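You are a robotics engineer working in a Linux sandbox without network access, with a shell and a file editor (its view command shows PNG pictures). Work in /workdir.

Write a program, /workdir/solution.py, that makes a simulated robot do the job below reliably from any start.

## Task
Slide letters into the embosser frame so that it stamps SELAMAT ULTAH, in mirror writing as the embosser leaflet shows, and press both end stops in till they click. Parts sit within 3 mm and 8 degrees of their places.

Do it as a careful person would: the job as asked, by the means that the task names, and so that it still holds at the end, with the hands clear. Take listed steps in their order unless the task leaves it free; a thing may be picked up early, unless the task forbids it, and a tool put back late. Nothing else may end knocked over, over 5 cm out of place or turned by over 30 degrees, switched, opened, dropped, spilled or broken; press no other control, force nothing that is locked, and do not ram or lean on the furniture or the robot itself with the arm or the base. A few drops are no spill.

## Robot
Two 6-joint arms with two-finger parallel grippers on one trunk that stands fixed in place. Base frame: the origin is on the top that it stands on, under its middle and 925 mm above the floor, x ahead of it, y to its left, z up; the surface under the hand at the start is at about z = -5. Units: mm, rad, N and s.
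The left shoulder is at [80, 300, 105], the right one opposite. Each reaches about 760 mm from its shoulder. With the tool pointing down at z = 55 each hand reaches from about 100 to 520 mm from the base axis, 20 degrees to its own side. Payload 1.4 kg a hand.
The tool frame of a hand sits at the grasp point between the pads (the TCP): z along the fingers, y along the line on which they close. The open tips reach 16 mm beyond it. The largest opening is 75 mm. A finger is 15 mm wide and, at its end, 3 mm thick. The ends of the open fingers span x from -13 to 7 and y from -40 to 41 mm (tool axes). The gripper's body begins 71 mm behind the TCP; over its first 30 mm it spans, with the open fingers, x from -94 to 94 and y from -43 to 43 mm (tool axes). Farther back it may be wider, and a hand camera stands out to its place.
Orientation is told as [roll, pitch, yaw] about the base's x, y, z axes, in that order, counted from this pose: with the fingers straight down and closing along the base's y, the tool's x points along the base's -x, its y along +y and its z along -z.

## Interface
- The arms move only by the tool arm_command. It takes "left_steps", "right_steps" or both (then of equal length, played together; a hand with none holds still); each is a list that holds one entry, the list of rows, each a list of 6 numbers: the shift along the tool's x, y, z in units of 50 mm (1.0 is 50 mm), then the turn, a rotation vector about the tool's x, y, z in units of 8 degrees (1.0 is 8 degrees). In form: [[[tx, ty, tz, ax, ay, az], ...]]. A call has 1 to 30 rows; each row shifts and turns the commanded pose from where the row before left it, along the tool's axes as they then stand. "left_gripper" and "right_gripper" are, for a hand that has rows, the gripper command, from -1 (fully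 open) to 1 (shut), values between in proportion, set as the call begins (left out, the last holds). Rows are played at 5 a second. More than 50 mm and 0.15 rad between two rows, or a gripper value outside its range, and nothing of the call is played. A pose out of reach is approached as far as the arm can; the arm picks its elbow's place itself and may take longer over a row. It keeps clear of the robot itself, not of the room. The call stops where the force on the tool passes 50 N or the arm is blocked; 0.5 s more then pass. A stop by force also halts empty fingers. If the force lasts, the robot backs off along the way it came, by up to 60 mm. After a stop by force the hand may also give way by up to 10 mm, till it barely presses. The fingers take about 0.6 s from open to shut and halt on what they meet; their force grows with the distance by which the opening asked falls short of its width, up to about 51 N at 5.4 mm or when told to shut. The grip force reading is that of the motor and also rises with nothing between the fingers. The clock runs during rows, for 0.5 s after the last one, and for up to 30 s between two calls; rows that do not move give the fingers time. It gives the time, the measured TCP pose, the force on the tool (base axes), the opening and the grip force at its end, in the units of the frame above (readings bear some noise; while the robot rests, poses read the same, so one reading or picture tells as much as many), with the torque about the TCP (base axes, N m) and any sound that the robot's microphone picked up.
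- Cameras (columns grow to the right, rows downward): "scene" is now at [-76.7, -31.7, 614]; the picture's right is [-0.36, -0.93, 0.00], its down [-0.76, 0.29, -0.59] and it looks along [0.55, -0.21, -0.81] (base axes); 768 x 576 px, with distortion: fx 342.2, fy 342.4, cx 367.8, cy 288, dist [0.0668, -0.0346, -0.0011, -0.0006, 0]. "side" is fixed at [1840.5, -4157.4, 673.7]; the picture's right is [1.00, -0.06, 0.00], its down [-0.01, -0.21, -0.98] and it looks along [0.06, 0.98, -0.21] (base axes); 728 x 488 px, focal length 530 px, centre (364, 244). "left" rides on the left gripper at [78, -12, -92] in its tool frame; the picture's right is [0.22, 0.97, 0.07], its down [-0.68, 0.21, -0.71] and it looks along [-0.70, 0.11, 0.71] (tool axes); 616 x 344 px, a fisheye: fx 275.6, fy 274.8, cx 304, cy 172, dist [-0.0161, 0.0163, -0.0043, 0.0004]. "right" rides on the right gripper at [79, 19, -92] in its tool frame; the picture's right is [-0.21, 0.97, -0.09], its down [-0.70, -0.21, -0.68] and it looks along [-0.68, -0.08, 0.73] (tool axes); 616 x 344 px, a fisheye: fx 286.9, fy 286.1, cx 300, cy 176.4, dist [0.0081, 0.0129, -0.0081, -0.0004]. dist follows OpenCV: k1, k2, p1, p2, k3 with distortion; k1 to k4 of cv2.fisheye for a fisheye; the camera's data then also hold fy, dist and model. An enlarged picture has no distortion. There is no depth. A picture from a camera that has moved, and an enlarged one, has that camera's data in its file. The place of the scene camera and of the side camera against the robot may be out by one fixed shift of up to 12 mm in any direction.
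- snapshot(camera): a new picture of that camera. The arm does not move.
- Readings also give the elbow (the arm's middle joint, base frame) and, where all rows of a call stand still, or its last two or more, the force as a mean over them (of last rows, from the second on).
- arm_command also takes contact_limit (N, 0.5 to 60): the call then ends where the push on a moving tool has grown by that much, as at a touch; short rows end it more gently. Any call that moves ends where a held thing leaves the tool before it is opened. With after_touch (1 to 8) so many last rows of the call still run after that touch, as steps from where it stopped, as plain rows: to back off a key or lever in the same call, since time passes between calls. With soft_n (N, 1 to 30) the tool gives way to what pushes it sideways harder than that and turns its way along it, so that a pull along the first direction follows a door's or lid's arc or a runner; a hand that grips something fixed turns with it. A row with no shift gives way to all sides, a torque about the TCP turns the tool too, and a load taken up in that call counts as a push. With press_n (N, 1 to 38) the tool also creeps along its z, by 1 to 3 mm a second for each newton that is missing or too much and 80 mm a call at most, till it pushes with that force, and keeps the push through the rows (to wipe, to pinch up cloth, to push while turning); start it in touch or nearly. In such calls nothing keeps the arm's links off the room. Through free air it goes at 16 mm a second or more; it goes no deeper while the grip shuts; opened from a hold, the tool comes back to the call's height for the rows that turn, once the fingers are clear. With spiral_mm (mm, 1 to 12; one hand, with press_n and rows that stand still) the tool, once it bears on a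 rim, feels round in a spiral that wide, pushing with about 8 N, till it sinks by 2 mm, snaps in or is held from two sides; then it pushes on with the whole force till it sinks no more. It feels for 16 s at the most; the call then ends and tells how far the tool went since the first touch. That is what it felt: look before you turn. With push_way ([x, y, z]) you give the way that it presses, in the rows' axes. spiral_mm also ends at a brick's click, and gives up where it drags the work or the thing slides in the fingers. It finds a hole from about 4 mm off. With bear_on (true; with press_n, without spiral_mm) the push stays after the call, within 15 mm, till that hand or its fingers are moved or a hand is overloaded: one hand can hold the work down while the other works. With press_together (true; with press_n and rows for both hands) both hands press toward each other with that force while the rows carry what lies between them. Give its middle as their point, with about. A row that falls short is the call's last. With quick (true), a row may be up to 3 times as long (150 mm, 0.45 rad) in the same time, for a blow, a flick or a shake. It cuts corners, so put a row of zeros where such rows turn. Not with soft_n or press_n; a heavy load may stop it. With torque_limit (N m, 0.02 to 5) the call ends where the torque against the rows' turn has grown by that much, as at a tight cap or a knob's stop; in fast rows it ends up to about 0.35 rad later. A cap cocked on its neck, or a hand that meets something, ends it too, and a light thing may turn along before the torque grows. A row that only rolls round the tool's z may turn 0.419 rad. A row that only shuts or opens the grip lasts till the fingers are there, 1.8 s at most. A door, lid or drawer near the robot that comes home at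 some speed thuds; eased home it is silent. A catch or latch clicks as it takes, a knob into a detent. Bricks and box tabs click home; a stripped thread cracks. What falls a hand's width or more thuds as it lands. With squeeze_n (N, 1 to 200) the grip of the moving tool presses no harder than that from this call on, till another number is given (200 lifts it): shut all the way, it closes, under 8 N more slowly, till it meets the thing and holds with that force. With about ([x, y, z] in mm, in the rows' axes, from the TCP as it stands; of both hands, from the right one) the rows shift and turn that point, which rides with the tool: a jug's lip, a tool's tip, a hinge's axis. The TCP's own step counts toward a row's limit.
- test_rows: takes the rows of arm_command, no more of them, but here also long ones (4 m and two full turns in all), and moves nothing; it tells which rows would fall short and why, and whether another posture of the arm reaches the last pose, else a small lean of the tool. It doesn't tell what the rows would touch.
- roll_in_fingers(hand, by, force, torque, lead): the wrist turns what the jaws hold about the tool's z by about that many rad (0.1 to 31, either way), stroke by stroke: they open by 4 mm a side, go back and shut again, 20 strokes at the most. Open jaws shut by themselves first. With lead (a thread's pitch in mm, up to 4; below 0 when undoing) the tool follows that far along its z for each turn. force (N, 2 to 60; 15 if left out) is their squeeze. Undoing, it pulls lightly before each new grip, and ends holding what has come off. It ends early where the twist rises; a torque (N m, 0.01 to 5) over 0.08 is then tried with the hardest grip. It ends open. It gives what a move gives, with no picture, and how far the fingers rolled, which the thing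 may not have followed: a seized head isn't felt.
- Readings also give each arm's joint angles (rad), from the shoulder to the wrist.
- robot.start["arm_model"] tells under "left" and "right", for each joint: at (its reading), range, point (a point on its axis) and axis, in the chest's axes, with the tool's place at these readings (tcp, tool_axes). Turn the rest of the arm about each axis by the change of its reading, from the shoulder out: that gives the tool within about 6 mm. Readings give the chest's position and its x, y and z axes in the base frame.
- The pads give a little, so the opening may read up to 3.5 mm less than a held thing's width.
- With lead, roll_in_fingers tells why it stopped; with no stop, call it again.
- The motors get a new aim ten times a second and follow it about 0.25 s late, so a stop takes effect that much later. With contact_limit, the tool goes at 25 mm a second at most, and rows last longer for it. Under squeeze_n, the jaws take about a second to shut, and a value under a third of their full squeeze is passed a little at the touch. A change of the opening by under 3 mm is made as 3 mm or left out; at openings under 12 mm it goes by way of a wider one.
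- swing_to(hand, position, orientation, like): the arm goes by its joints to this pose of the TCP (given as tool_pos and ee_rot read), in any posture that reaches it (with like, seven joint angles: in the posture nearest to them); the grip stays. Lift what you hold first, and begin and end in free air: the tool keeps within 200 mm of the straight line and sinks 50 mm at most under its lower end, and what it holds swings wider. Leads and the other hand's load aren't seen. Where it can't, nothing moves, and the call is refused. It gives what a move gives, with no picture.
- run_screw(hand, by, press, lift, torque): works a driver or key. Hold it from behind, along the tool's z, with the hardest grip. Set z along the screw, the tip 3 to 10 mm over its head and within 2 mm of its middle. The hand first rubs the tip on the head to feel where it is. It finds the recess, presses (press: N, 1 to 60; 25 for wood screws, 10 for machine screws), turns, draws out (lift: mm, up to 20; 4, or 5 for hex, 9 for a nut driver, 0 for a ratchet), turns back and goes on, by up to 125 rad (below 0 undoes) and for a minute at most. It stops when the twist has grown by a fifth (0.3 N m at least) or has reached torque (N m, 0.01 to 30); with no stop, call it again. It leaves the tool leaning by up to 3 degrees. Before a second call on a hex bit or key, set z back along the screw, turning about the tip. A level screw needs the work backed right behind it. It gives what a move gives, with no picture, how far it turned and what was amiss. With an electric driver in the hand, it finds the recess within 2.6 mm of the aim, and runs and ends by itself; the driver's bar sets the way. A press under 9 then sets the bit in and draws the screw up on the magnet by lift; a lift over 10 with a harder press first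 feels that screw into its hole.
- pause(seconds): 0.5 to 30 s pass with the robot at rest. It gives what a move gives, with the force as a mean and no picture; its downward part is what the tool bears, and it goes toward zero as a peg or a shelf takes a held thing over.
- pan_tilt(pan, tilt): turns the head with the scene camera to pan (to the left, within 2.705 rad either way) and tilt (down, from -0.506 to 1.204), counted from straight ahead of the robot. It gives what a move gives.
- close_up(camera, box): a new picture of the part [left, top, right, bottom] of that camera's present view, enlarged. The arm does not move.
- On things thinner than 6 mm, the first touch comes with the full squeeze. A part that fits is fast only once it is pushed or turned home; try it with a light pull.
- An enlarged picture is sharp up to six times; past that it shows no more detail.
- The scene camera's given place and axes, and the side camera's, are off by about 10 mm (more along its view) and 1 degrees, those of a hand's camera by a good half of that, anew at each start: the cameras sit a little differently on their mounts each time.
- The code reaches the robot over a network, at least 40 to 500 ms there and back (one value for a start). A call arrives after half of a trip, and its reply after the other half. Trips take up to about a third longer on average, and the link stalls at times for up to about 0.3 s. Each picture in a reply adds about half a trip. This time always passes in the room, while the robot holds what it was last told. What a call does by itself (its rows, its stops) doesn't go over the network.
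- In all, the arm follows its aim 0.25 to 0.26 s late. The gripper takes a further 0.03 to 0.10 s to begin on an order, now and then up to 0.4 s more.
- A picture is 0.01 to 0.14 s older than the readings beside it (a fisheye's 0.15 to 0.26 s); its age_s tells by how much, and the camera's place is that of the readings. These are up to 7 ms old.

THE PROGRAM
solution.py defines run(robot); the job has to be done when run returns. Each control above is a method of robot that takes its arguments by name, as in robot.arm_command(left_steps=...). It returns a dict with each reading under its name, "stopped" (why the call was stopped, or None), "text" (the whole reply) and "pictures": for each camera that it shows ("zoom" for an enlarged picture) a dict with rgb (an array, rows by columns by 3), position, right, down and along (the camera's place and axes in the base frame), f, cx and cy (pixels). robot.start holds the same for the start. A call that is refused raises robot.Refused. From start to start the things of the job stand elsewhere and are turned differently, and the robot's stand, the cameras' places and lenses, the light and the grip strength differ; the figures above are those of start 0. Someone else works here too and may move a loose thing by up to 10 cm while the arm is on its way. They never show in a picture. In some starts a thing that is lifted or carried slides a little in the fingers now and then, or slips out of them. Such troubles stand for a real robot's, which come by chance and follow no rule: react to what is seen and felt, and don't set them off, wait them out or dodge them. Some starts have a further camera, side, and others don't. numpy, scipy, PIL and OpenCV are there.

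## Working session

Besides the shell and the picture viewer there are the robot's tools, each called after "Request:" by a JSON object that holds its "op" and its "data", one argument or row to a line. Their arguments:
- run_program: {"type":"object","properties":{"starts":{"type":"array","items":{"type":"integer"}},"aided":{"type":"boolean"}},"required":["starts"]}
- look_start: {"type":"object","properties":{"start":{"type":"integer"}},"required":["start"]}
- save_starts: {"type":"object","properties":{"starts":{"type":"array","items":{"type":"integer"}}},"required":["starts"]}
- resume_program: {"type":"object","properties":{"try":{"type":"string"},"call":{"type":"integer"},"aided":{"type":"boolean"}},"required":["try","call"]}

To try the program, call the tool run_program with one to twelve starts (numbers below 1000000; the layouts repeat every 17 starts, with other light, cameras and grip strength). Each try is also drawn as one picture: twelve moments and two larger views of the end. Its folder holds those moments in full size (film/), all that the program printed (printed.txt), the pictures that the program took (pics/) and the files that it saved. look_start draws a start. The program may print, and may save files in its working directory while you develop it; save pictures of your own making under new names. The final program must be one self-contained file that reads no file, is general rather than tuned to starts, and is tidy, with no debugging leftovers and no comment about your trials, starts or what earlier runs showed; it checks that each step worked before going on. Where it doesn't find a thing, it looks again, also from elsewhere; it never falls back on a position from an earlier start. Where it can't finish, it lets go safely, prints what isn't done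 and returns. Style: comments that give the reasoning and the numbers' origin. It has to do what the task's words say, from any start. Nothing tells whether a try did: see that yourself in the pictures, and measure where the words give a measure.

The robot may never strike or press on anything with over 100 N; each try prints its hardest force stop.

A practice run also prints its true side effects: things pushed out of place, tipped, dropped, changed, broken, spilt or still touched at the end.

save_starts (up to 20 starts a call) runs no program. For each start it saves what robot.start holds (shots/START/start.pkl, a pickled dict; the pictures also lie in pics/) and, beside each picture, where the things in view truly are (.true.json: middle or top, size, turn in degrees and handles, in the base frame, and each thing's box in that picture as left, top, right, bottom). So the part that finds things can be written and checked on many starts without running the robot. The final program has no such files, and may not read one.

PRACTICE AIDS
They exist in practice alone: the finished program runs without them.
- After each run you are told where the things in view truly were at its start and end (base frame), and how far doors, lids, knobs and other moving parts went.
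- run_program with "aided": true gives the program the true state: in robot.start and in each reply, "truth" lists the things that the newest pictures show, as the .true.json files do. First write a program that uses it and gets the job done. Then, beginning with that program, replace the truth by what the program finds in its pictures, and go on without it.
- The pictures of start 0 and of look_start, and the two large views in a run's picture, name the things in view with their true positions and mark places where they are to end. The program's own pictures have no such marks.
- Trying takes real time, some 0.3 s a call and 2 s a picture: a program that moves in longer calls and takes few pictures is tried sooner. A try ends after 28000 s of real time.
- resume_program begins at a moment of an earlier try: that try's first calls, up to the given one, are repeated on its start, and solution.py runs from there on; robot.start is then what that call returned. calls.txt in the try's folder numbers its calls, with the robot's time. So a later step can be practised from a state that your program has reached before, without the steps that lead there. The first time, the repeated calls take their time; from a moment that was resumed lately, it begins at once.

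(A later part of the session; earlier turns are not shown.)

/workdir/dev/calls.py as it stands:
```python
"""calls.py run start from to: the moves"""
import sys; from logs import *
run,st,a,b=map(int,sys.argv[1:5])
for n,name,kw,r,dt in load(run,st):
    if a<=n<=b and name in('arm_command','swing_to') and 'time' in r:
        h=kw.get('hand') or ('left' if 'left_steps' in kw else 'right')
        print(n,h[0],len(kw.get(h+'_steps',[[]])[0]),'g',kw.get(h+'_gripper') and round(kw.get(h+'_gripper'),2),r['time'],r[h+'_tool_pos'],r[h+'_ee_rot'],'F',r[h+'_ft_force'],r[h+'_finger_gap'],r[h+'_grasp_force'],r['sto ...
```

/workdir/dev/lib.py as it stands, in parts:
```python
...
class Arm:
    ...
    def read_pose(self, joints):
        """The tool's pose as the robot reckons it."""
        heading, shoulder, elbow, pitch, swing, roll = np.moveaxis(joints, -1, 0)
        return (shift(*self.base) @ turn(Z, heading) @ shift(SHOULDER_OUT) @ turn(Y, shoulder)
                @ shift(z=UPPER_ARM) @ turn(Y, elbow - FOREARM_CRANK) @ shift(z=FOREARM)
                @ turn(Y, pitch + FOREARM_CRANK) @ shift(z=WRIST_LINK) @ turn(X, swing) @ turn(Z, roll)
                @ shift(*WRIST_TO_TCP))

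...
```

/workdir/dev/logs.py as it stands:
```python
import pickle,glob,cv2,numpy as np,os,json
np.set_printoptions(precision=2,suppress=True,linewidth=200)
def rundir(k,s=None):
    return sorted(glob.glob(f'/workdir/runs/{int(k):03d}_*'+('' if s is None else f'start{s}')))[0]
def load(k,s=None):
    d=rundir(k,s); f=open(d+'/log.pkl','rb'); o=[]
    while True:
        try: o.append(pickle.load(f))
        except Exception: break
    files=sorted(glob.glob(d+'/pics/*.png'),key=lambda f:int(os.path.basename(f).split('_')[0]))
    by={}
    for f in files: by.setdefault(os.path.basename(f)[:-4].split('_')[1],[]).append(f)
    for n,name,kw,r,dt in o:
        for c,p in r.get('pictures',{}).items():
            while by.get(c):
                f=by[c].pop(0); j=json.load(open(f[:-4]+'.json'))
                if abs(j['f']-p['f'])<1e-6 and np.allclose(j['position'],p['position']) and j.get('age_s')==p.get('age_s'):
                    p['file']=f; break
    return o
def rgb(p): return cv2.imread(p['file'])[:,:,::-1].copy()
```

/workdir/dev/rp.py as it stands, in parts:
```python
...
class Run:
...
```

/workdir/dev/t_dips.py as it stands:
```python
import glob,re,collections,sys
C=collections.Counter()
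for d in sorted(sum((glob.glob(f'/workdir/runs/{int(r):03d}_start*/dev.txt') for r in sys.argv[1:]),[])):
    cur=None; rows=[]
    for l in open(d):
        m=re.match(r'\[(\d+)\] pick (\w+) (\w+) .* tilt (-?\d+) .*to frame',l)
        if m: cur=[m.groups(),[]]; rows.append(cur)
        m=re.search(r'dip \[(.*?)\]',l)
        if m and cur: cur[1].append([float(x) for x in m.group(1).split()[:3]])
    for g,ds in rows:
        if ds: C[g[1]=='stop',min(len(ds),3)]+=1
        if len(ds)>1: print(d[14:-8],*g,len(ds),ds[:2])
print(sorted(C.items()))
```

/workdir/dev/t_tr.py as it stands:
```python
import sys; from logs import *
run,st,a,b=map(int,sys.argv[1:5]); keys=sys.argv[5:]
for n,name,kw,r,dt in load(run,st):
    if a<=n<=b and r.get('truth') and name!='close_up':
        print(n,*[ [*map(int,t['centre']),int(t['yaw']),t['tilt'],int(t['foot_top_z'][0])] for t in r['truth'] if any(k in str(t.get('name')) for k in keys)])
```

Request:
{"op": "run_program", "data": {
  "starts": [36,20,87,112,35,40,42,71,47],
  "aided": true
}}

```text
start 36: the program ran to its end; ended at 1018 s after 681 calls; force stops 0; side effects: none; picture: runs/023_start36/film.png
truly, at the start (base frame, mm): letter s tile middle [417.0, -207.0, 17.0], turned -72.0 degrees; letter e tile middle [484.0, 210.0, 17.0], turned -23.0 degrees; letter l tile middle [232.0, -290.0, 17.0], turned 42.0 degrees; letter a tile middle [353.0, -338.0, 17.0], turned 73.0 degrees; letter m tile middle [453.0, 98.0, 17.0], turned 90.0 degrees; letter a tile middle [577.0, 134.0, 6.0], turned -106.0 degrees; letter t tile middle [479.0, -268.0, 17.0], turned 22.0 degrees; letter u tile middle [521.0, 181.0, 17.0], turned -173.0 degrees; letter a tile middle [489.0, -23.0, 17.0], turned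 159.0 degrees; letter l tile middle [269.0, 64.0, 17.0], turned 88.0 degrees; letter t tile middle [206.0, -109.0, 11.0], turned 94.0 degrees; letter h tile middle [432.0, -82.0, 17.0], turned -92.0 degrees; end stop middle [482.0, -137.0, 16.0], turned 104.0 degrees; end stop middle [269.0, -56.0, 16.0], turned 2.0 degrees; letter f tile middle [361.0, -218.0, 17.0], turned -94.0 degrees; letter k tile middle [386.0, 180.0, 17.0], turned -94.0 degrees
truly, at the end (base frame, mm): letter s tile middle [372.0, -88.0, 29.0], turned 86.0 degrees; letter e tile middle [373.0, -69.0, 29.0], turned -94.0 degrees; letter l tile middle [331.0, -48.0, 29.0], turned -94.0 degrees; letter a tile middle [376.0, -31.0, 29.0], turned -94.0 degrees; letter m tile middle [377.0, -12.0, 29.0], turned -94.0 degrees; letter a tile middle [333.0, -10.0, 29.0], turned -94.0 degrees; letter t tile middle [379.0, 25.0, 29.0], turned -94.0 degrees; letter u tile middle [330.0, -67.0, 29.0], turned -94.0 degrees; letter a tile middle [378.0, 6.0, 29.0], turned -94.0 degrees; letter l tile middle [375.0, -50.0, 29.0], turned -94.0 degrees; letter t tile middle [332.0, -29.0, 29.0], turned -94.0 degrees; letter h tile middle [335.0, 9.0, 29.0], turned -94.0 degrees; end stop middle [336.0, 31.0, 27.0], turned 86.0 degrees; end stop middle [380.0, 47.0, 27.0], turned -94.0 degrees; letter f tile middle [361.0, -218.0, 17.0], turned -94.0 degrees; letter k tile middle [386.0, 180.0, 17.0], turned -94.0 degrees
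All letters are set and both end stops have clicked.

start 20: the program ran to its end; ended at 991 s after 595 calls; force stops 0; side effects: none; picture: runs/023_start20/film.png
truly, at the start (base frame, mm): letter s tile middle [504.0, -256.0, 14.0], turned -51.0 degrees; letter e tile middle [206.0, -92.0, 14.0], turned 37.0 degrees; letter l tile middle [504.0, -69.0, 14.0], turned -36.0 degrees; letter a tile middle [418.0, -206.0, 14.0], turned -61.0 degrees; letter m tile middle [524.0, -166.0, 14.0], turned -124.0 degrees; letter a tile middle [418.0, -8.0, 14.0], turned -4.0 degrees; letter t tile middle [508.0, 13.0, 14.0], turned 66.0 degrees; letter u tile middle [441.0, -386.0, 14.0], turned -119.0 degrees; letter a tile middle [212.0, -211.0, 14.0], turned -25.0 degrees; letter l tile middle [169.0, 48.0, 0.0], turned -153.0 degrees; letter t tile middle [240.0, -316.0, 14.0], turned -60.0 degrees; letter h tile middle [477.0, 69.0, 14.0], turned -80.0 degrees; end stop middle [397.0, 53.0, 12.0], turned -33.0 degrees; end stop middle [318.0, 205.0, 12.0], turned 114.0 degrees; letter f tile middle [356.0, -326.0, 14.0], turned -89.0 degrees; rice vinegar bottle middle [360.0, 432.0, 111.0], turned 76.0 degrees
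truly, at the end (base frame, mm): letter s tile middle [356.0, -187.0, 27.0], turned 91.0 degrees; letter e tile middle [356.0, -167.0, 27.0], turned -89.0 degrees; letter l tile middle [356.0, -147.0, 27.0], turned -89.0 degrees; letter a tile middle [356.0, -127.0, 27.0], turned -89.0 degrees; letter m tile middle [356.0, -106.0, 27.0], turned -89.0 degrees; letter a tile middle [355.0, -86.0, 27.0], turned -89.0 degrees; letter t tile middle [310.0, -127.0, 27.0], turned -89.0 degrees; letter u tile middle [310.0, -168.0, 27.0], turned -89.0 degrees; letter a tile middle [309.0, -107.0, 27.0], turned -89.0 degrees; letter l tile middle [309.0, -148.0, 27.0], turned -89.0 degrees; letter t tile middle [355.0, -66.0, 27.0], turned -89.0 degrees; letter h tile middle [309.0, -87.0, 27.0], turned -89.0 degrees; end stop middle [355.0, -43.0, 25.0], turned -91.0 degrees; end stop middle [309.0, -64.0, 25.0], turned 90.0 degrees; letter f tile middle [356.0, -326.0, 14.0], turned -89.0 degrees; rice vinegar bottle middle [360.0, 432.0, 111.0], turned 76.0 degrees
All letters are set and both end stops have clicked.

start 87: the program ran to its end; ended at 1084 s after 727 calls; force stops 0; side effects: none; picture: runs/023_start87/film.png
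truly, at the start (base frame, mm): letter s tile middle [417.0, -207.0, 17.0], turned -72.0 degrees; letter e tile middle [484.0, 210.0, 17.0], turned -23.0 degrees; letter l tile middle [232.0, -290.0, 17.0], turned 42.0 degrees; letter a tile middle [353.0, -338.0, 17.0], turned 73.0 degrees; letter m tile middle [453.0, 98.0, 17.0], turned 90.0 degrees; letter a tile middle [578.0, 130.0, 6.0], turned -101.0 degrees; letter t tile middle [479.0, -268.0, 17.0], turned 22.0 degrees; letter u tile middle [521.0, 181.0, 17.0], turned -173.0 degrees; letter a tile middle [489.0, -23.0, 17.0], turned 159.0 degrees; letter l tile middle [269.0, 64.0, 17.0], turned 88.0 degrees; letter t tile middle [202.0, -110.0, 6.0], turned 69.0 degrees; letter h tile middle [432.0, -82.0, 17.0], turned -92.0 degrees; end stop middle [482.0, -137.0, 16.0], turned 104.0 degrees; end stop middle [269.0, -56.0, 16.0], turned 2.0 degrees; letter f tile middle [361.0, -218.0, 17.0], turned -94.0 degrees; letter k tile middle [386.0, 180.0, 17.0], turned -94.0 degrees
truly, at the end (base frame, mm): letter s tile middle [371.0, -88.0, 29.0], turned 87.0 degrees; letter e tile middle [373.0, -69.0, 29.0], turned -93.0 degrees; letter l tile middle [331.0, -48.0, 29.0], turned -93.0 degrees; letter a tile middle [375.0, -31.0, 29.0], turned -93.0 degrees; letter m tile middle [376.0, -12.0, 29.0], turned -93.0 degrees; letter a tile middle [332.0, -10.0, 29.0], turned -93.0 degrees; letter t tile middle [378.0, 25.0, 29.0], turned -93.0 degrees; letter u tile middle [329.0, -67.0, 29.0], turned -93.0 degrees; letter a tile middle [377.0, 6.0, 29.0], turned -93.0 degrees; letter l tile middle [374.0, -50.0, 29.0], turned -93.0 degrees; letter t tile middle [331.0, -29.0, 29.0], turned -93.0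 degrees; letter h tile middle [334.0, 9.0, 29.0], turned -93.0 degrees; end stop middle [335.0, 31.0, 27.0], turned 87.0 degrees; end stop middle [379.0, 47.0, 27.0], turned -92.0 degrees; letter f tile middle [361.0, -218.0, 17.0], turned -94.0 degrees; letter k tile middle [386.0, 180.0, 17.0], turned -94.0 degrees
Trying again: the left hand is held 6 mm off its aim.
All letters are set and both end stops have clicked.

start 112: the program ran to its end; ended at 937 s after 657 calls; force stops 0; side effects: none; picture: runs/023_start112/film.png
truly, at the start (base frame, mm): letter s tile middle [496.0, -183.0, 15.0], turned -24.0 degrees; letter e tile middle [445.0, 14.0, 15.0], turned 14.0 degrees; letter l tile middle [380.0, -215.0, 15.0], turned -110.0 degrees; letter a tile middle [526.0, 89.0, 15.0], turned -15.0 degrees; letter m tile middle [530.0, -96.0, 15.0], turned -23.0 degrees; letter a tile middle [481.0, 33.0, 15.0], turned -4.0 degrees; letter t tile middle [254.0, 162.0, 15.0], turned -48.0 degrees; letter u tile middle [365.0, 223.0, 15.0], turned -12.0 degrees; letter a tile middle [485.0, -38.0, 15.0], turned 71.0 degrees; letter l tile middle [253.0, -110.0, 15.0], turned 12.0 degrees; letter t tile middle [302.0, -320.0, 15.0], turned -149.0 degrees; letter h tile middle [263.0, -175.0, 15.0], turned -16.0 degrees; end stop middle [497.0, -274.0, 13.0], turned -136.0 degrees; end stop middle [597.0, -163.0, 0.0], turned -173.0 degrees; letter f tile middle [400.0, -297.0, 15.0], turned -84.0 degrees; letter k tile middle [360.0, 111.0, 15.0], turned -84.0 degrees
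truly, at the end (base frame, mm): letter s tile middle [389.0, -164.0, 28.0], turned 96.0 degrees; letter e tile middle [387.0, -144.0, 28.0], turned -84.0 degrees; letter l tile middle [386.0, -125.0, 28.0], turned -84.0 degrees; letter a tile middle [379.0, -66.0, 28.0], turned -84.0 degrees; letter m tile middle [382.0, -86.0, 28.0], turned -84.0 degrees; letter a tile middle [383.0, -105.0, 28.0], turned -84.0 degrees; letter t tile middle [339.0, -110.0, 28.0], turned -84.0 degrees; letter u tile middle [343.0, -149.0, 28.0], turned -84.0 degrees; letter a tile middle [337.0, -90.0, 28.0], turned -84.0 degrees; letter l tile middle [341.0, -129.0, 28.0], turned -84.0 degrees; letter t tile middle [377.0, -47.0, 28.0], turned -84.0 degrees; letter h tile middle [335.0, -71.0, 28.0], turned 96.0 degrees; end stop middle [376.0, -25.0, 27.0], turned -84.0 degrees; end stop middle [333.0, -49.0, 27.0], turned -84.0 degrees; letter f tile middle [400.0, -297.0, 15.0], turned -84.0 degrees; letter k tile middle [360.0, 111.0, 15.0], turned -84.0 degrees
Trying again: the end stop doesn't click this way up.
All letters are set and both end stops have clicked.

start 35: the program ran to its end; ended at 822 s after 577 calls; force stops 0; side effects: none; picture: runs/023_start35/film.png
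truly, at the start (base frame, mm): letter s tile middle [345.0, 4.0, 14.0], turned -5.0 degrees; letter e tile middle [184.0, 190.0, 14.0], turned 101.0 degrees; letter l tile middle [182.0, 13.0, 14.0], turned 153.0 degrees; letter a tile middle [380.0, 251.0, 14.0], turned -62.0 degrees; letter m tile middle [405.0, -79.0, 14.0], turned 131.0 degrees; letter a tile middle [447.0, 322.0, 14.0], turned -9.0 degrees; letter t tile middle [371.0, -40.0, 14.0], turned 109.0 degrees; letter u tile middle [214.0, 311.0, 14.0], turned -75.0 degrees; letter a tile middle [380.0, 15.0, 14.0], turned -127.0 degrees; letter l tile middle [344.0, -234.0, 14.0], turned 57.0 degrees; letter t tile middle [148.0, -107.0, 14.0], turned 9.0 degrees; letter h tile middle [268.0, -32.0, 14.0], turned 6.0 degrees; end stop middle [426.0, 137.0, 13.0], turned 122.0 degrees; end stop middle [450.0, 101.0, 13.0], turned 95.0 degrees; letter k tile middle [326.0, 274.0, 14.0], turned -96.0 degrees; letter f tile middle [286.0, -97.0, 14.0], turned -96.0 degrees
truly, at the end (base frame, mm): letter s tile middle [301.0, 24.0, 26.0], turned -96.0 degrees; letter e tile middle [303.0, 42.0, 26.0], turned -96.0 degrees; letter l tile middle [305.0, 60.0, 26.0], turned -96.0 degrees; letter a tile middle [311.0, 113.0, 26.0], turned -96.0 degrees; letter m tile middle [309.0, 95.0, 26.0], turned -96.0 degrees; letter a tile middle [307.0, 77.0, 26.0], turned -96.0 degrees; letter t tile middle [313.0, 131.0, 26.0], turned -96.0 degrees; letter u tile middle [262.0, 46.0, 26.0], turned -96.0 degrees; letter a tile middle [268.0, 99.0, 26.0], turned -96.0 degrees; letter l tile middle [264.0, 64.0, 26.0], turned -96.0 degrees; letter t tile middle [266.0, 82.0, 26.0], turned -96.0 degrees; letter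 h tile middle [270.0, 117.0, 26.0], turned -96.0 degrees; end stop middle [315.0, 150.0, 24.0], turned 83.0 degrees; end stop middle [272.0, 137.0, 24.0], turned 83.0 degrees; letter k tile middle [326.0, 274.0, 14.0], turned -96.0 degrees; letter f tile middle [286.0, -97.0, 14.0], turned -96.0 degrees
All letters are set and both end stops have clicked.

start 40: the program ran to its end; ended at 1104 s after 603 calls; force stops 0; side effects: none; picture: runs/023_start40/film.png
truly, at the start (base frame, mm): letter s tile middle [298.0, -449.0, 17.0], turned 52.0 degrees; letter e tile middle [246.0, 51.0, 17.0], turned -172.0 degrees; letter l tile middle [384.0, -285.0, 17.0], turned -52.0 degrees; letter a tile middle [487.0, -315.0, 17.0], turned 163.0 degrees; letter m tile middle [515.0, -50.0, 17.0], turned 23.0 degrees; letter a tile middle [431.0, -215.0, 17.0], turned -19.0 degrees; letter t tile middle [261.0, -367.0, 17.0], turned 16.0 degrees; letter u tile middle [414.0, -42.0, 17.0], turned 10.0 degrees; letter a tile middle [216.0, -377.0, 17.0], turned 38.0 degrees; letter l tile middle [282.0, 142.0, 17.0], turned 82.0 degrees; letter t tile middle [430.0, -148.0, 17.0], turned -33.0 degrees; letter h tile middle [414.0, -107.0, 17.0], turned -33.0 degrees; end stop middle [505.0, 29.0, 15.0], turned 21.0 degrees; end stop middle [443.0, 130.0, 15.0], turned 25.0 degrees; letter f tile middle [351.0, -328.0, 17.0], turned -91.0 degrees; embosser frame middle [335.0, -115.0, 16.0], turned -91.0 degrees
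truly, at the end (base frame, mm): letter s tile middle [356.0, -190.0, 30.0], turned -91.0 degrees; letter e tile middle [357.0, -170.0, 30.0], turned -91.0 degrees; letter l tile middle [311.0, -149.0, 30.0], turned -91.0 degrees; letter a tile middle [358.0, -129.0, 30.0], turned -91.0 degrees; letter m tile middle [358.0, -109.0, 30.0], turned -91.0 degrees; letter a tile middle [312.0, -108.0, 30.0], turned -91.0 degrees; letter t tile middle [359.0, -69.0, 30.0], turned -91.0 degrees; letter u tile middle [310.0, -169.0, 30.0], turned -91.0 degrees; letter a tile middle [358.0, -89.0, 30.0], turned -91.0 degrees; letter l tile middle [357.0, -150.0, 30.0], turned -91.0 degrees; letter t tile middle [311.0, -128.0, 30.0], turned -91.0 degrees; letter h tile middle [311.0, -88.0, 30.0], turned 89.0 degrees; end stop middle [312.0, -65.0, 28.0], turned 89.0 degrees; end stop middle [359.0, -46.0, 28.0], turned -92.0 degrees; letter f tile middle [351.0, -328.0, 17.0], turned -91.0 degrees; embosser frame middle [334.0, -115.0, 16.0], turned -91.0 degrees
Trying again: the right hand is held 8 mm off its aim.
All letters are set and both end stops have clicked.

start 42: the program ran to its end; ended at 759 s after 560 calls; force stops 0; side effects: none; picture: runs/023_start42/film.png
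truly, at the start (base frame, mm): letter s tile middle [401.0, 36.0, 17.0], turned -92.0 degrees; letter e tile middle [446.0, 31.0, 17.0], turned 112.0 degrees; letter l tile middle [406.0, -143.0, 17.0], turned 50.0 degrees; letter a tile middle [487.0, -93.0, 17.0], turned -144.0 degrees; letter m tile middle [400.0, -76.0, 17.0], turned 112.0 degrees; letter a tile middle [201.0, 85.0, 17.0], turned -179.0 degrees; letter t tile middle [442.0, -281.0, 17.0], turned -113.0 degrees; letter u tile middle [489.0, -265.0, 17.0], turned -165.0 degrees; letter a tile middle [482.0, 101.0, 17.0], turned -19.0 degrees; letter l tile middle [287.0, -415.0, 17.0], turned 159.0 degrees; letter t tile middle [465.0, 183.0, 17.0], turned -24.0 degrees; letter h tile middle [234.0, -4.0, 17.0], turned 29.0 degrees; end stop middle [304.0, 197.0, 16.0], turned 68.0 degrees; end stop middle [187.0, -251.0, 16.0], turned -78.0 degrees; letter f tile middle [332.0, -302.0, 17.0], turned -91.0 degrees; letter k tile middle [342.0, 139.0, 17.0], turned -91.0 degrees
truly, at the end (base frame, mm): letter s tile middle [338.0, -158.0, 29.0], turned -91.0 degrees; letter e tile middle [338.0, -137.0, 29.0], turned -91.0 degrees; letter l tile middle [290.0, -115.0, 29.0], turned -91.0 degrees; letter a tile middle [340.0, -52.0, 29.0], turned -91.0 degrees; letter m tile middle [340.0, -73.0, 29.0], turned -91.0 degrees; letter a tile middle [339.0, -94.0, 29.0], turned -91.0 degrees; letter t tile middle [340.0, -31.0, 29.0], turned -91.0 degrees; letter u tile middle [290.0, -136.0, 29.0], turned -91.0 degrees; letter a tile middle [292.0, -73.0, 29.0], turned -91.0 degrees; letter l tile middle [338.0, -115.0, 29.0], turned -91.0 degrees; letter t tile middle [291.0, -94.0, 29.0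], turned -91.0 degrees; letter h tile middle [291.0, -52.0, 29.0], turned 89.0 degrees; end stop middle [341.0, -8.0, 27.0], turned -91.0 degrees; end stop middle [292.0, -28.0, 27.0], turned 88.0 degrees; letter f tile middle [332.0, -302.0, 17.0], turned -91.0 degrees; letter k tile middle [342.0, 139.0, 17.0], turned -91.0 degrees
All letters are set and both end stops have clicked.

start 71: the program ran to its end; ended at 811 s after 605 calls; force stops 0; side effects: none; picture: runs/023_start71/film.png
truly, at the start (base frame, mm): letter s tile middle [504.0, -256.0, 14.0], turned -51.0 degrees; letter e tile middle [206.0, -92.0, 14.0], turned 37.0 degrees; letter l tile middle [504.0, -69.0, 14.0], turned -36.0 degrees; letter a tile middle [418.0, -206.0, 14.0], turned -61.0 degrees; letter m tile middle [524.0, -166.0, 14.0], turned -124.0 degrees; letter a tile middle [418.0, -8.0, 14.0], turned -4.0 degrees; letter t tile middle [508.0, 13.0, 14.0], turned 66.0 degrees; letter u tile middle [441.0, -386.0, 14.0], turned -119.0 degrees; letter a tile middle [212.0, -211.0, 14.0], turned -25.0 degrees; letter l tile middle [176.0, 43.0, 0.0], turned 179.0 degrees; letter t tile middle [240.0, -316.0, 14.0], turned -60.0 degrees; letter h tile middle [477.0, 69.0, 14.0], turned -80.0 degrees; end stop middle [397.0, 53.0, 12.0], turned -33.0 degrees; end stop middle [318.0, 205.0, 12.0], turned 114.0 degrees; letter f tile middle [356.0, -326.0, 14.0], turned -89.0 degrees; rice vinegar bottle middle [360.0, 432.0, 111.0], turned 76.0 degrees
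truly, at the end (base frame, mm): letter s tile middle [356.0, -188.0, 27.0], turned 91.0 degrees; letter e tile middle [356.0, -167.0, 27.0], turned -89.0 degrees; letter l tile middle [310.0, -148.0, 27.0], turned -89.0 degrees; letter a tile middle [356.0, -127.0, 27.0], turned -89.0 degrees; letter m tile middle [355.0, -107.0, 27.0], turned -89.0 degrees; letter a tile middle [355.0, -87.0, 27.0], turned -89.0 degrees; letter t tile middle [310.0, -128.0, 27.0], turned -89.0 degrees; letter u tile middle [310.0, -168.0, 27.0], turned -89.0 degrees; letter a tile middle [309.0, -107.0, 27.0], turned -89.0 degrees; letter l tile middle [356.0, -147.0, 27.0], turned -89.0 degrees; letter t tile middle [355.0, -66.0, 27.0], turned -89.0 degrees; letter h tile middle [309.0, -87.0, 27.0], turned -89.0 degrees; end stop middle [355.0, -43.0, 25.0], turned -89.0 degrees; end stop middle [309.0, -64.0, 25.0], turned 91.0 degrees; letter f tile middle [356.0, -326.0, 14.0], turned -89.0 degrees; rice vinegar bottle middle [360.0, 432.0, 111.0], turned 76.0 degrees
Trying again: the right arm stopped: stopped in row 18 (right hand): the held thing left the tool; the commanded pose is now the measured one.
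All letters are set and both end stops have clicked.

start 47: the program ran to its end; ended at 928 s after 687 calls; force stops 0; side effects: none; picture: runs/023_start47/film.png
truly, at the start (base frame, mm): letter s tile middle [441.0, -61.0, 17.0], turned 75.0 degrees; letter e tile middle [495.0, -122.0, 17.0], turned -170.0 degrees; letter l tile middle [498.0, 344.0, 17.0], turned -121.0 degrees; letter a tile middle [486.0, -161.0, 17.0], turned 131.0 degrees; letter m tile middle [264.0, -187.0, 17.0], turned 107.0 degrees; letter a tile middle [440.0, 56.0, 17.0], turned -174.0 degrees; letter t tile middle [519.0, 190.0, 17.0], turned 166.0 degrees; letter u tile middle [272.0, 181.0, 17.0], turned -50.0 degrees; letter a tile middle [345.0, -68.0, 17.0], turned 73.0 degrees; letter l tile middle [505.0, -45.0, 17.0], turned 11.0 degrees; letter t tile middle [255.0, 43.0, 17.0], turned 80.0 degrees; letter h tile middle [325.0, 327.0, 17.0], turned 114.0 degrees; end stop middle [423.0, -180.0, 15.0], turned 15.0 degrees; end stop middle [511.0, 133.0, 15.0], turned 47.0 degrees; letter k tile middle [391.0, 255.0, 17.0], turned -95.0 degrees; letter f tile middle [360.0, -129.0, 17.0], turned -95.0 degrees
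truly, at the end (base frame, mm): letter s tile middle [372.0, -4.0, 27.0], turned 86.0 degrees; letter e tile middle [374.0, 14.0, 27.0], turned -94.0 degrees; letter l tile middle [375.0, 33.0, 27.0], turned -94.0 degrees; letter a tile middle [379.0, 87.0, 27.0], turned -94.0 degrees; letter m tile middle [378.0, 69.0, 27.0], turned -94.0 degrees; letter a tile middle [376.0, 51.0, 27.0], turned -94.0 degrees; letter t tile middle [334.0, 54.0, 27.0], turned -94.0 degrees; letter u tile middle [331.0, 18.0, 27.0], turned -94.0 degrees; letter a tile middle [336.0, 73.0, 27.0], turned -94.0 degrees; letter l tile middle [333.0, 36.0, 27.0], turned -95.0 degrees; letter t tile middle [380.0, 106.0, 27.0], turned -94.0 degrees; letter h tile middle [337.0, 91.0, 27.0], turned 86.0 degrees; end stop middle [339.0, 111.0, 25.0], turned 85.0 degrees; end stop middle [382.0, 127.0, 25.0], turned 86.0 degrees; letter k tile middle [391.0, 255.0, 17.0], turned -94.0 degrees; letter f tile middle [360.0, -129.0, 17.0], turned -94.0 degrees
Trying again: the E isn't seen standing in the channel.
Trying again: the fingers hold 22.8 mm, not the A's 17.5.
All letters are set and both end stops have clicked.
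```

```bash
cd /workdir/dev; cp -r src old/src_023; for s in 87 40 47; do echo == $s; grep -B7 -A3 TROUBLE /workdir/runs/023_start$s/dev.txt | grep -v "\] -$" | cut -c1-125; done; python t_dips.py 23 | cut -c1-130
```

```text
== 87
[496]   held slip [ 1.1 -0.1  2.2] frame [-0.3  0.3  1.7] rel [-5.3  2.9 26.7  9.7 -4.5 -0.3] F [-0.2, -0.3, 1.2] [0.69, 0.89
[498]   held slip [ 1.1  0.2 -0.5] frame [-0.3  0.2  2. ] rel [-6.3  3.1 11.6  9.6 -9.5  0.4] F [1.0, -2.4, -0.7] [0.74, 0.88
[501]   dip [-0.6 -0.5 -0.5  0.2 -0.1 -0. ] depth 6.5 tips 2.7 F [-0.7, 2.9, 4.8] 0.86
[507]   part T left 60.7 [-1.  -0.5  0.4 -0.  -0.2  0.1] [0.87, 0.76, 0.62]
[515]   part T left 0.4 [-0.9  0.1  0.7  1.2 -0.6 -0.7] [0.87, 0.82, 0.7]
[518] identify [584.  129.2   0.9] tile [585.7 127.5   4.6] 80 -0.21
[518] pick tile left [584.4 127.7  16.4] tilt 21 cost 14.4 to [308.  149.1  16.6]
[527] TROUBLE the left hand is held 6 mm off its aim
[529] search ['A', 'H', 'stop'] 2
== 40
[193]   held slip [-0.1  1.2  0.2] frame [-0.1 -0.8  1.3] rel [-6.   4.5 32.1 10.6 -6.8  1. ] F [-0.4, 0.5, 0.4] [0.64, 0.93]
[195]   held slip [-0.4  0.7 -0. ] frame [ 0.4 -0.5  1.4] rel [-5.1  2.4 12.6  9.3 -7.3  0.6] F [-0.8, 0.6, 1.0] [0.66, 0.92]
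[198]   dip [-1.3 -0.  -0.4 -0.2  0.2 -0.4] depth 7.2 tips 2.9 F [0.9, 1.4, 6.7] 0.93
[204]   part A right 84.9 [-0.8  0.  -0.1 -0.7  0.4 -0.7] [0.95, 0.73, 0.64]
[213]   part A right 0.1 [ 0.   0.7 -0.8  0.5 -0.6  0.1] [0.84, 0.81, 0.55]
[216] identify [510.6 -47.3   9. ] M [508.3 -45.6  12.4] 23 1.0
[216] pick M right [503.9 -47.5  29.7] tilt 21 cost 0.3 to [298.8  45.8   2.8]
[220] TROUBLE the right hand is held 8 mm off its aim
== 47
[149]   part E left None [ 6.9  2.2  1.6 -0.2 -0.3 -0.1] [0.71, 0.19, 0.21]
[150]   part E left None [ 2.9 -1.3 -0.1 -0.3  0.  -0.1] [0.73, 0.07, 0.2]
[151]   part E left None [ 3.2 -3.7 -2.  -0.8 -0.2 -0.1] [0.75, 0.38, 0.19]
[152]   part E left None [ 2.8 -3.7 -2.  -0.9 -0.1 -0.2] [0.74, 0.44, 0.25]
[153]   part E left None [ 1.8 -3.7 -2.  -1.3  0.   0.1] [0.76, 0.47, 0.23]
[154]   part E left None [ 1.7 -3.6 -2.  -0.5 -0.3 -0.7] [0.79, 0.37, 0.29]
[155]   part E left None [ 9.7 -0.3  0.7 -0.7 -0.4 -0.3] [0.8, 0.47, 0.46]
[155] TROUBLE the E isn't seen standing in the channel
--
[560]   held slip [ 2.  -0.8  1.2] frame [ 1.  -0.2  1. ] rel [-4.1  5.4 26.3  9.3 -5.5  0.2] F [-0.4, -0.2, 0.4] [0.62, 0.79
[562]   held slip [ 2.5 -1.7  1.9] frame [1.9 0.5 0.7] rel [-3.7  3.8 13.  11.1 -5.9  0.2] F [1.9, -1.6, 1.1] [0.63, 0.79]
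[565]   dip [ 0.7  0.2 -2.2  0.1  0.2 -0. ] depth 5.5 tips 2.4 F [-2.5, 3.1, 3.7] 0.74
[571]   part T left 57.0 [ 0.7 -0.1  0.5  0.2 -0.1  2.1] [0.88, 0.8, 0.75]
[579]   part T left 0.4 [-1.1  0.4 -0.4  0.1 -0.5 -0.6] [0.83, 0.86, 0.85]
[582] identify [338.5 -62.4  11. ] A [338.  -64.   12.2] 73 1.0
[582] pick A right [337.8 -64.5  28.1] tilt 0 cost 0.1 to [299.4 -74.8   5.1]
[585] TROUBLE the fingers hold 22.8 mm, not the A's 17.5
[595] identify [300.  -76.8  12.9] A [298.8 -76.2  12.4] -60 1.0
[596] search ['A', 'H', 'stop'] 2
[596] known AFHKs
023_start47 654 stop right 16 2 [[-5.9, -7.2, 3.5], [-2.0, 0.5, 0.2]]
023_start71 574 stop left 7 2 [[-7.8, -3.4, 7.4], [0.3, 0.0, 1.0]]
023_start87 73 S right 20 2 [[-3.4, -3.9, 6.0], [-2.1, -0.0, -0.4]]
[((False, 1), 108), ((False, 2), 1), ((True, 1), 17), ((True, 2), 2)]
```

```bash
cd /workdir/dev; ./fl 23 47 122 147 135; ./fl 23 47 156 260 100 | grep -E "search|fallen|pick|known"; python t_tr.py 23 47 125 143 "e tile" | uniq -f1; python show.py 23 47 4 360 133 141 582 586; python calls.py 23 40 215 221 | cut -c1-110;  python t_tr.py 23 40 214 222 "m tile" | uniq -f1;  python t_tr.py 23 47 580 587 "a tile" | cut -c1-100; python calls.py 23 47 580 586 | cut -c1-110
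```

```text
[122] identify [ 489.4 -117.1   11.2] E [ 489.8 -117.1   12.3] -170 1.0
[122] pick E right [ 484.6 -118.1   30.8] tilt 24 cost 1.9 to frame
[127]   gap 16.6
[129]   held slip [-0.5  0.4 -0.5] frame [-1.5 -0.   1.3] rel [-5.3  2.  29.4 10.6 -7.   1.4] F [0.7, -0.1, -0.7] [0.73, 0.96]
[131]   held slip [ 0.1  0.7 -0.6] frame [-1.2  0.1  1.1] rel [-4.7  1.   7.6  9.1 -7.6 -0. ] F [2.7, 5.0, 1.0] [0.71, 0.93]
[134]   dip [-1.5 -0.3 -0.3 -0.2  0.1  0.1] depth 5.5 tips 1.2 F [0.4, 1.1, 4.2] 0.91
[142]   part E left None [-6.  -0.8  1.4  0.4 -0.3  1.9] [0.83, 0.41, 0.7]
[144]   part E left None [-3.3 -1.2  2.1  0.8 -0.5  0.5] [0.83, 0.35, 0.88]
[146]   part E left None [-1.7 -1.4  1.  -0.3 -1.3  1.2] [0.74, 0.39, 0.68]
[147]   part E left None [-1.  -0.7 -0.2 -0.  -0.8  0.3] [0.74, 0.34, 0.7]
[159] search ['E', 'L', 'A', 'M', 'A', 'T', 'stop', 'U', 'L', 'T', 'A', 'H', 'stop'] 1
[213] fallen [-66.1  23.9  28.2]
[213] known AAAFHKLLMTTUfss
[215] pick fallen part left [378.3 132.7  46.3] tilt 0 cost -2.0 to [321.7 224.4   5.1]
[235] pick E left [317.9 225.2  29.9] tilt 0 cost 0.1 to frame
125 [495, -122, 17, -170, 0, 8]
127 [495, -122, 40, -170, 0, 32]
128 [383, 130, 56, -94, 12, 45]
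130 [383, 130, 34, -95, 12, 23]
132 [382, 122, 30, -94, 12, 19]
133 [382, 127, 27, -94, 1, 18]
135 [383, 128, 32, -94, 1, 23]
136 [386, 131, 37, -94, 2, 28]
137 [386, 131, 32, -92, 0, 23]
no picture 133
no picture 141
no picture 586
215 r 1 g 0.19 375.4 [514.0, -46.5, 57.9] [0.016, -0.405, 0.367] F [-2.4, -1.9, -1.6] 29.9 0.0 
217 r 3 g None 378.2 [510.1, -44.9, 30.8] [0.015, -0.393, 0.352] F [5.1, 2.1, 0.8] 29.9 0.0 
218 r 2 g None 379.6 [510.6, -43.6, 33.0] [0.024, -0.4, 0.349] F [3.8, 3.4, -0.1] 29.9 0.1 
219 r 2 g None 381.1 [509.3, -45.3, 33.8] [0.019, -0.398, 0.351] F [4.3, 2.2, 0.7] 29.9 0.0 
220 r 2 g None 382.4 [514.3, -42.3, 43.4] [0.023, -0.421, 0.349] F [1.7, 1.2, 0.2] 29.9 0.0 
221 r 4 g None 384.2 [514.9, -43.1, 65.8] [0.024, -0.421, 0.344] F [-2.4, -1.6, -1.6] 29.9 0.0 
214 [515, -50, 17, 23, 0, 6]
580 [380, 86, 27, -94, 0, 18] [378, 49, 27, -94, 0, 18] [345, -68, 17, 73, 0, 8]
581 [380, 86, 27, -94, 0, 18] [378, 49, 27, -94, 0, 18] [345, -68, 17, 73, 0, 8]
583 [380, 86, 27, -94, 0, 18] [378, 49, 27, -94, 0, 18] [345, -68, 17, 73, 0, 8]
584 [380, 86, 27, -94, 0, 18] [378, 49, 27, -94, 0, 18] [346, -68, 17, 73, 1, 8]
585 [380, 86, 27, -94, 0, 18] [378, 49, 27, -94, 0, 18] [347, -67, 43, 73, 1, 34]
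586 [380, 86, 27, -94, 0, 18] [378, 49, 27, -94, 0, 18] [347, -67, 69, 73, 1, 60]
587 [380, 86, 27, -94, 0, 18] [378, 49, 27, -94, 0, 18] [306, -80, 44, -60, 1, 35]
580 l 12 g None 773.0 [210.6, 300.8, 128.4] [0.005, -0.002, 0.0] F [1.9, -0.2, 0.8] 0.0 42.0 
581 r 16 g None 776.8 [344.6, -53.4, 50.6] [-0.028, -0.038, 1.368] F [-0.6, -0.4, -0.3] 28.1 0.0 
583 r 3 g None 778.6 [345.3, -53.8, 27.3] [-0.042, -0.035, 1.377] F [0.6, -0.4, 1.4] 28.1 0.0 
584 r 1 g 1.0 779.6 [345.0, -54.1, 25.9] [-0.044, -0.033, 1.377] F [0.3, 0.5, 3.9] 22.8 54.4 
585 r 4 g None 781.0 [346.6, -54.5, 53.0] [-0.047, -0.04, 1.375] F [-0.8, -1.0, -2.3] 22.8 54.8 
586 r 4 g None 782.4 [346.9, -54.0, 79.5] [-0.052, -0.047, 1.375] F [-0.2, -0.8, -1.9] 22.8 54.6 
```

View /workdir/view/a.png

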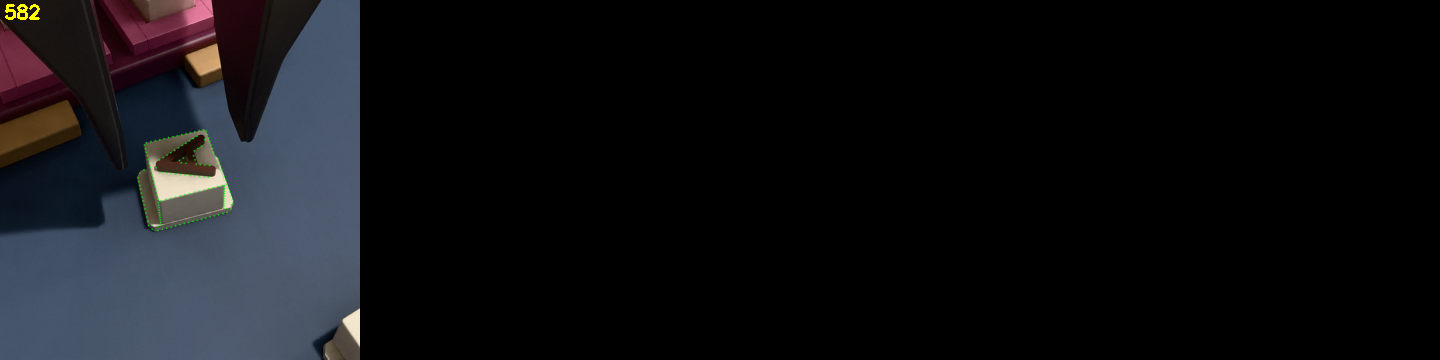

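```bash
cd /workdir/dev; cat > t_mv.py <<'E'
from rp import *; import sys
run,st,a,b=map(int,sys.argv[1:5]); R=Run(run,st); f=lambda v:(np.array(v)*1000).round().astype(int)[:4]
for n,kw in R.notes:
    if a<=n<=b and 'move' in kw:
        A=R.arms[kw['move']]; g=kw['path'][-1]
        print(n,kw['move'][0],'want',f(g-kw['j0']),'cmd-goal',f(kw['cmd']-g),'end-goal',f(kw['joints']-g),'dz',round((A.read_pose(kw['joints'])-A.read_pose(g))[2,3],1),'bias',f(kw['bias']),'db',f(kw['db']))
E
python t_mv.py 23 47 120 139; python t_mv.py 23 47 581 586; echo; python t_mv.py 23 40 214 221; echo;  python t_mv.py 23 87 516 527
```

```text
120 r want [ 435  808 -611 -667] cmd-goal [ 0 14 -3  0] end-goal [-5 -7 12 -2] dz -0.9 bias [ 1  3 -5  1] db [ 7 13 10  7]
123 r want [  3   5 -15   5] cmd-goal [  8  16 -15   8] end-goal [-1 -3  7 -5] dz -0.9 bias [ 2  4 -7  2] db [ 7 13 11  7]
124 r want [  1  23  62 -85] cmd-goal [ 5 17  4 -6] end-goal [-1  0 -5  6] dz 1.1 bias [ 2  4 -6  0] db [ 7 13 11  8]
125 r want [ 1  0  5 -6] cmd-goal [ 8  4  5 -8] end-goal [0 0 3 0] dz -0.9 bias [ 2  4 -7  0] db [ 7 13 11  8]
127 r want [  0 -21 -69  90] cmd-goal [  2  -9 -17   8] end-goal [ 0  6 -1 -3] dz -2.1 bias [ 2  4 -7  0] db [ 7 13 11  8]
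128 r want [ 568  450 -843  456] cmd-goal [  9  17 -17   8] end-goal [  5 -18  28 -22] dz 1.9 bias [ 1  6 -9  2] db [ 6 14 12  9]
130 r want [ -8 -15  95 -77] cmd-goal [-6 -8  3 -6] end-goal [ 5 13 -5  2] dz -5.4 bias [-1  4 -7  2] db [ 7 14 12  9]
132 r want [ -11  -74  161 -101] cmd-goal [  0 -10   5  -7] end-goal [ 7  0 -3  4] dz 0.6 bias [-1  4 -7  2] db [ 7 14 12  9]
133 r want [-75   7  54 -25] cmd-goal [-7 18  5 10] end-goal [  2 -10 -29 -13] dz 15.2 bias [-1  4 -7  2] db [ 7 14 12  9]
135 r want [ 0  0 -6  5] cmd-goal [ -1   6 -19  10] end-goal [  0   4 -25  16] dz 5.0 bias [-1  4 -7  2] db [ 7 14 12  9]
136 r want [0 0 0 0] cmd-goal [-1  4 -7  2] end-goal [  0   2 -21   6] dz 5.4 bias [-1  4 -7  2] db [ 7 14 12  9]
138 r want [   0   21 -138  117] cmd-goal [ -1  18 -19  10] end-goal [  0  13 -23   6] dz 0.3 bias [-1  4 -7  2] db [ 7 14 12  9]
581 r want [ 776  810 -589 -267] cmd-goal [  3  20 -13   8] end-goal [-2  4  3  4] dz -1.9 bias [  3   3 -14   7] db [ 8 15 11  5]
583 r want [  3   8  77 -98] cmd-goal [11 19 -2  2] end-goal [ 1  7 -5  5] dz -1.1 bias [  3   2 -12   6] db [ 7 15 12  5]
585 r want [  0 -22 -68  90] cmd-goal [  3 -13 -24  11] end-goal [ 0 -1 -1 -3] dz 0.7 bias [  3   2 -12   6] db [ 7 15 12  5]
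586 r want [  0 -13 -80  93] cmd-goal [  3 -13 -24  11] end-goal [ 0 -5  1 -5] dz 1.4 bias [  3   2 -12   6] db [ 7 15 12  5]

214 r want [-246  442 -659 -102] cmd-goal [ 2 11  1  0] end-goal [  4   3 -14   6] dz 2.3 bias [ 0 -2  3 -1] db [ 7 13 11  7]
217 r want [  2  -8 105 -93] cmd-goal [  7 -15  14  -8] end-goal [-1 10 -5  5] dz -4.1 bias [ 1 -4  4 -3] db [ 7 13 11  7]
218 r want [  1 -10   5  -5] cmd-goal [  4 -18  15 -10] end-goal [-1  8 -2  0] dz -3.2 bias [ 1 -6  5 -3] db [ 7 14 11  7]
219 r want [ 1 -8  2  0] cmd-goal [  4 -20  16  -3] end-goal [-1  1  7  0] dz -2.3 bias [ 1 -6  3 -3] db [ 7 14 11  7]
220 r want [ 1 -1 -7  0] cmd-goal [  5 -14  -8  -3] end-goal [ -1   0 -24   8] dz 6.9 bias [ 1 -7  5 -5] db [ 7 14 10  7]
221 r want [   0    2 -102  100] cmd-goal [ 0 12 -7  6] end-goal [ 0 -1  7 -9] dz -1.3 bias [ 0 -2  3 -1] db [ 7 14 10  7]

516 l want [ 398  430 -642  -14] cmd-goal [ 0 16 -7 -2] end-goal [  5 -16  15 -16] dz 4.8 bias [-1  3 -9  0] db [ 8 16 12  7]
519 l want [ -6  26 -65  41] cmd-goal [ -9  18 -21   7] end-goal [  6   5 -12   1] dz 0.9 bias [-3  1 -7  0] db [ 8 15 11  6]
520 l want [-6 -5 12 -1] cmd-goal [-11 -14   4  -6] end-goal [  2   4  14 -13] dz -5.7 bias [-3  0 -9  2] db [ 8 16 11  6]
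521 l want [ -2 -14 104 -95] cmd-goal [-12 -15   1  -4] end-goal [ 1 10 -9  7] dz -2.9 bias [-4 -2 -7  0] db [ 9 16 11  7]
522 l want [ -1 -10   9  -7] cmd-goal [-12 -18   4  -6] end-goal [-2  4  5 -6] dz -3.6 bias [-3 -3 -9  2] db [ 8 17 11  6]
523 l want [ 2 -4 -5  6] cmd-goal [  5 -19 -19   8] end-goal [-1 -6  6 -6] dz 1.9 bias [ -3  -1 -10   3] db [ 8 16 11  6]
524 l want [ 1  6 -6  6] cmd-goal [  3  15 -21  10] end-goal [ 1 -5  6 -6] dz 1.4 bias [ -3   0 -11   5] db [ 8 17 12  7]
525 l want [-1  5 -6  6] cmd-goal [-12  17 -23  12] end-goal [ 0 -3  0 -1] dz 1.9 bias [ -3   1 -11   5] db [ 8 17 12  7]
526 l want [0 3 0 1] cmd-goal [ 0 18 -6 12] end-goal [ 0 -1  6  3] dz -1.5 bias [ -3   1 -13   4] db [ 8 17 12  7]
527 l want [ 0  1 -6 -3] cmd-goal [  1  12 -24  -3] end-goal [  0   1 -17   2] dz 4.5 bias [ -3   1 -11   4] db [ 8 17 11  7]
```

```bash
cd /workdir/dev; cat > t_rel.py <<'E'
from rp import *; import sys,re,glob
out=[]
for d in sorted(sum((glob.glob(f'/workdir/runs/{int(r):03d}_start*') for r in sys.argv[1:]),[])):
    run,st=map(int,re.findall(r'(\d+)_start(\d+)',d)[0]); L=load(run,st); C={n:(name,kw,r) for n,name,kw,r,_ in L if name!='note'}
    for l in open(d+'/dev.txt'):
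        m=re.match(r'\[(\d+)\]   dip \[(.*?)\] depth (\S+) tips (\S+)',l)
        if not m: continue
        n=int(m[1]); depth,tips=float(m[3]),float(m[4])
        if float(m[2].split()[2])>3: continue
        a='left' if 'left_steps' in C[n-1][1] else 'right'; z0=C[n-1][2][a+'_tool_pos'][2]; zs=[]
        for k in range(n+1,n+6):
            if k not in C or C[k][0]!='arm_command' or C[k][1].get(a+'_gripper') is not None: break
            zs.append(round(C[k][2][a+'_tool_pos'][2]-z0,1))
        if zs: out.append((round(zs[-1]-depth,1),run,st,n,depth,tips,zs))
for k in (1,2):
    z=[o[-1][-1] for o in out if len(o[-1])==k]; print(k,len(z),z and np.percentile(z,[0,10,50,90,98,100]))
print('tips',np.percentile([o[5] for o in out],[0,2,10,25,50,90,100]))
for o in sorted(out)[::-1][:10]: print(*o)
E
python t_rel.py 18 19 21 23
```

```text
1 396 [0.1  0.5  0.9  1.3  1.91 3.7 ]
2 41 [ 0.6   1.    2.3   4.    7.14 11.7 ]
tips [0.   0.74 1.6  2.3  3.1  5.   9.  ]
6.2 23 47 134 5.5 1.2 [6.3, 11.7]
-0.5 18 5 546 6.5 0.9 [5.0, 6.0]
-1.4 19 19 134 6.5 0.4 [5.5, 5.1]
-1.8 21 19 460 6.5 0.1 [5.2, 4.7]
-1.8 18 13 724 5.4 1.1 [3.9, 3.6]
-2.5 21 19 408 6.5 1.1 [4.3, 4.0]
-2.7 21 36 458 6.5 1.1 [4.1, 3.8]
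-2.7 18 13 138 5.4 2.6 [2.7]
-2.8 23 36 407 6.5 0.9 [4.0, 3.7]
-2.9 19 19 471 6.5 0.4 [4.3, 3.6]
```

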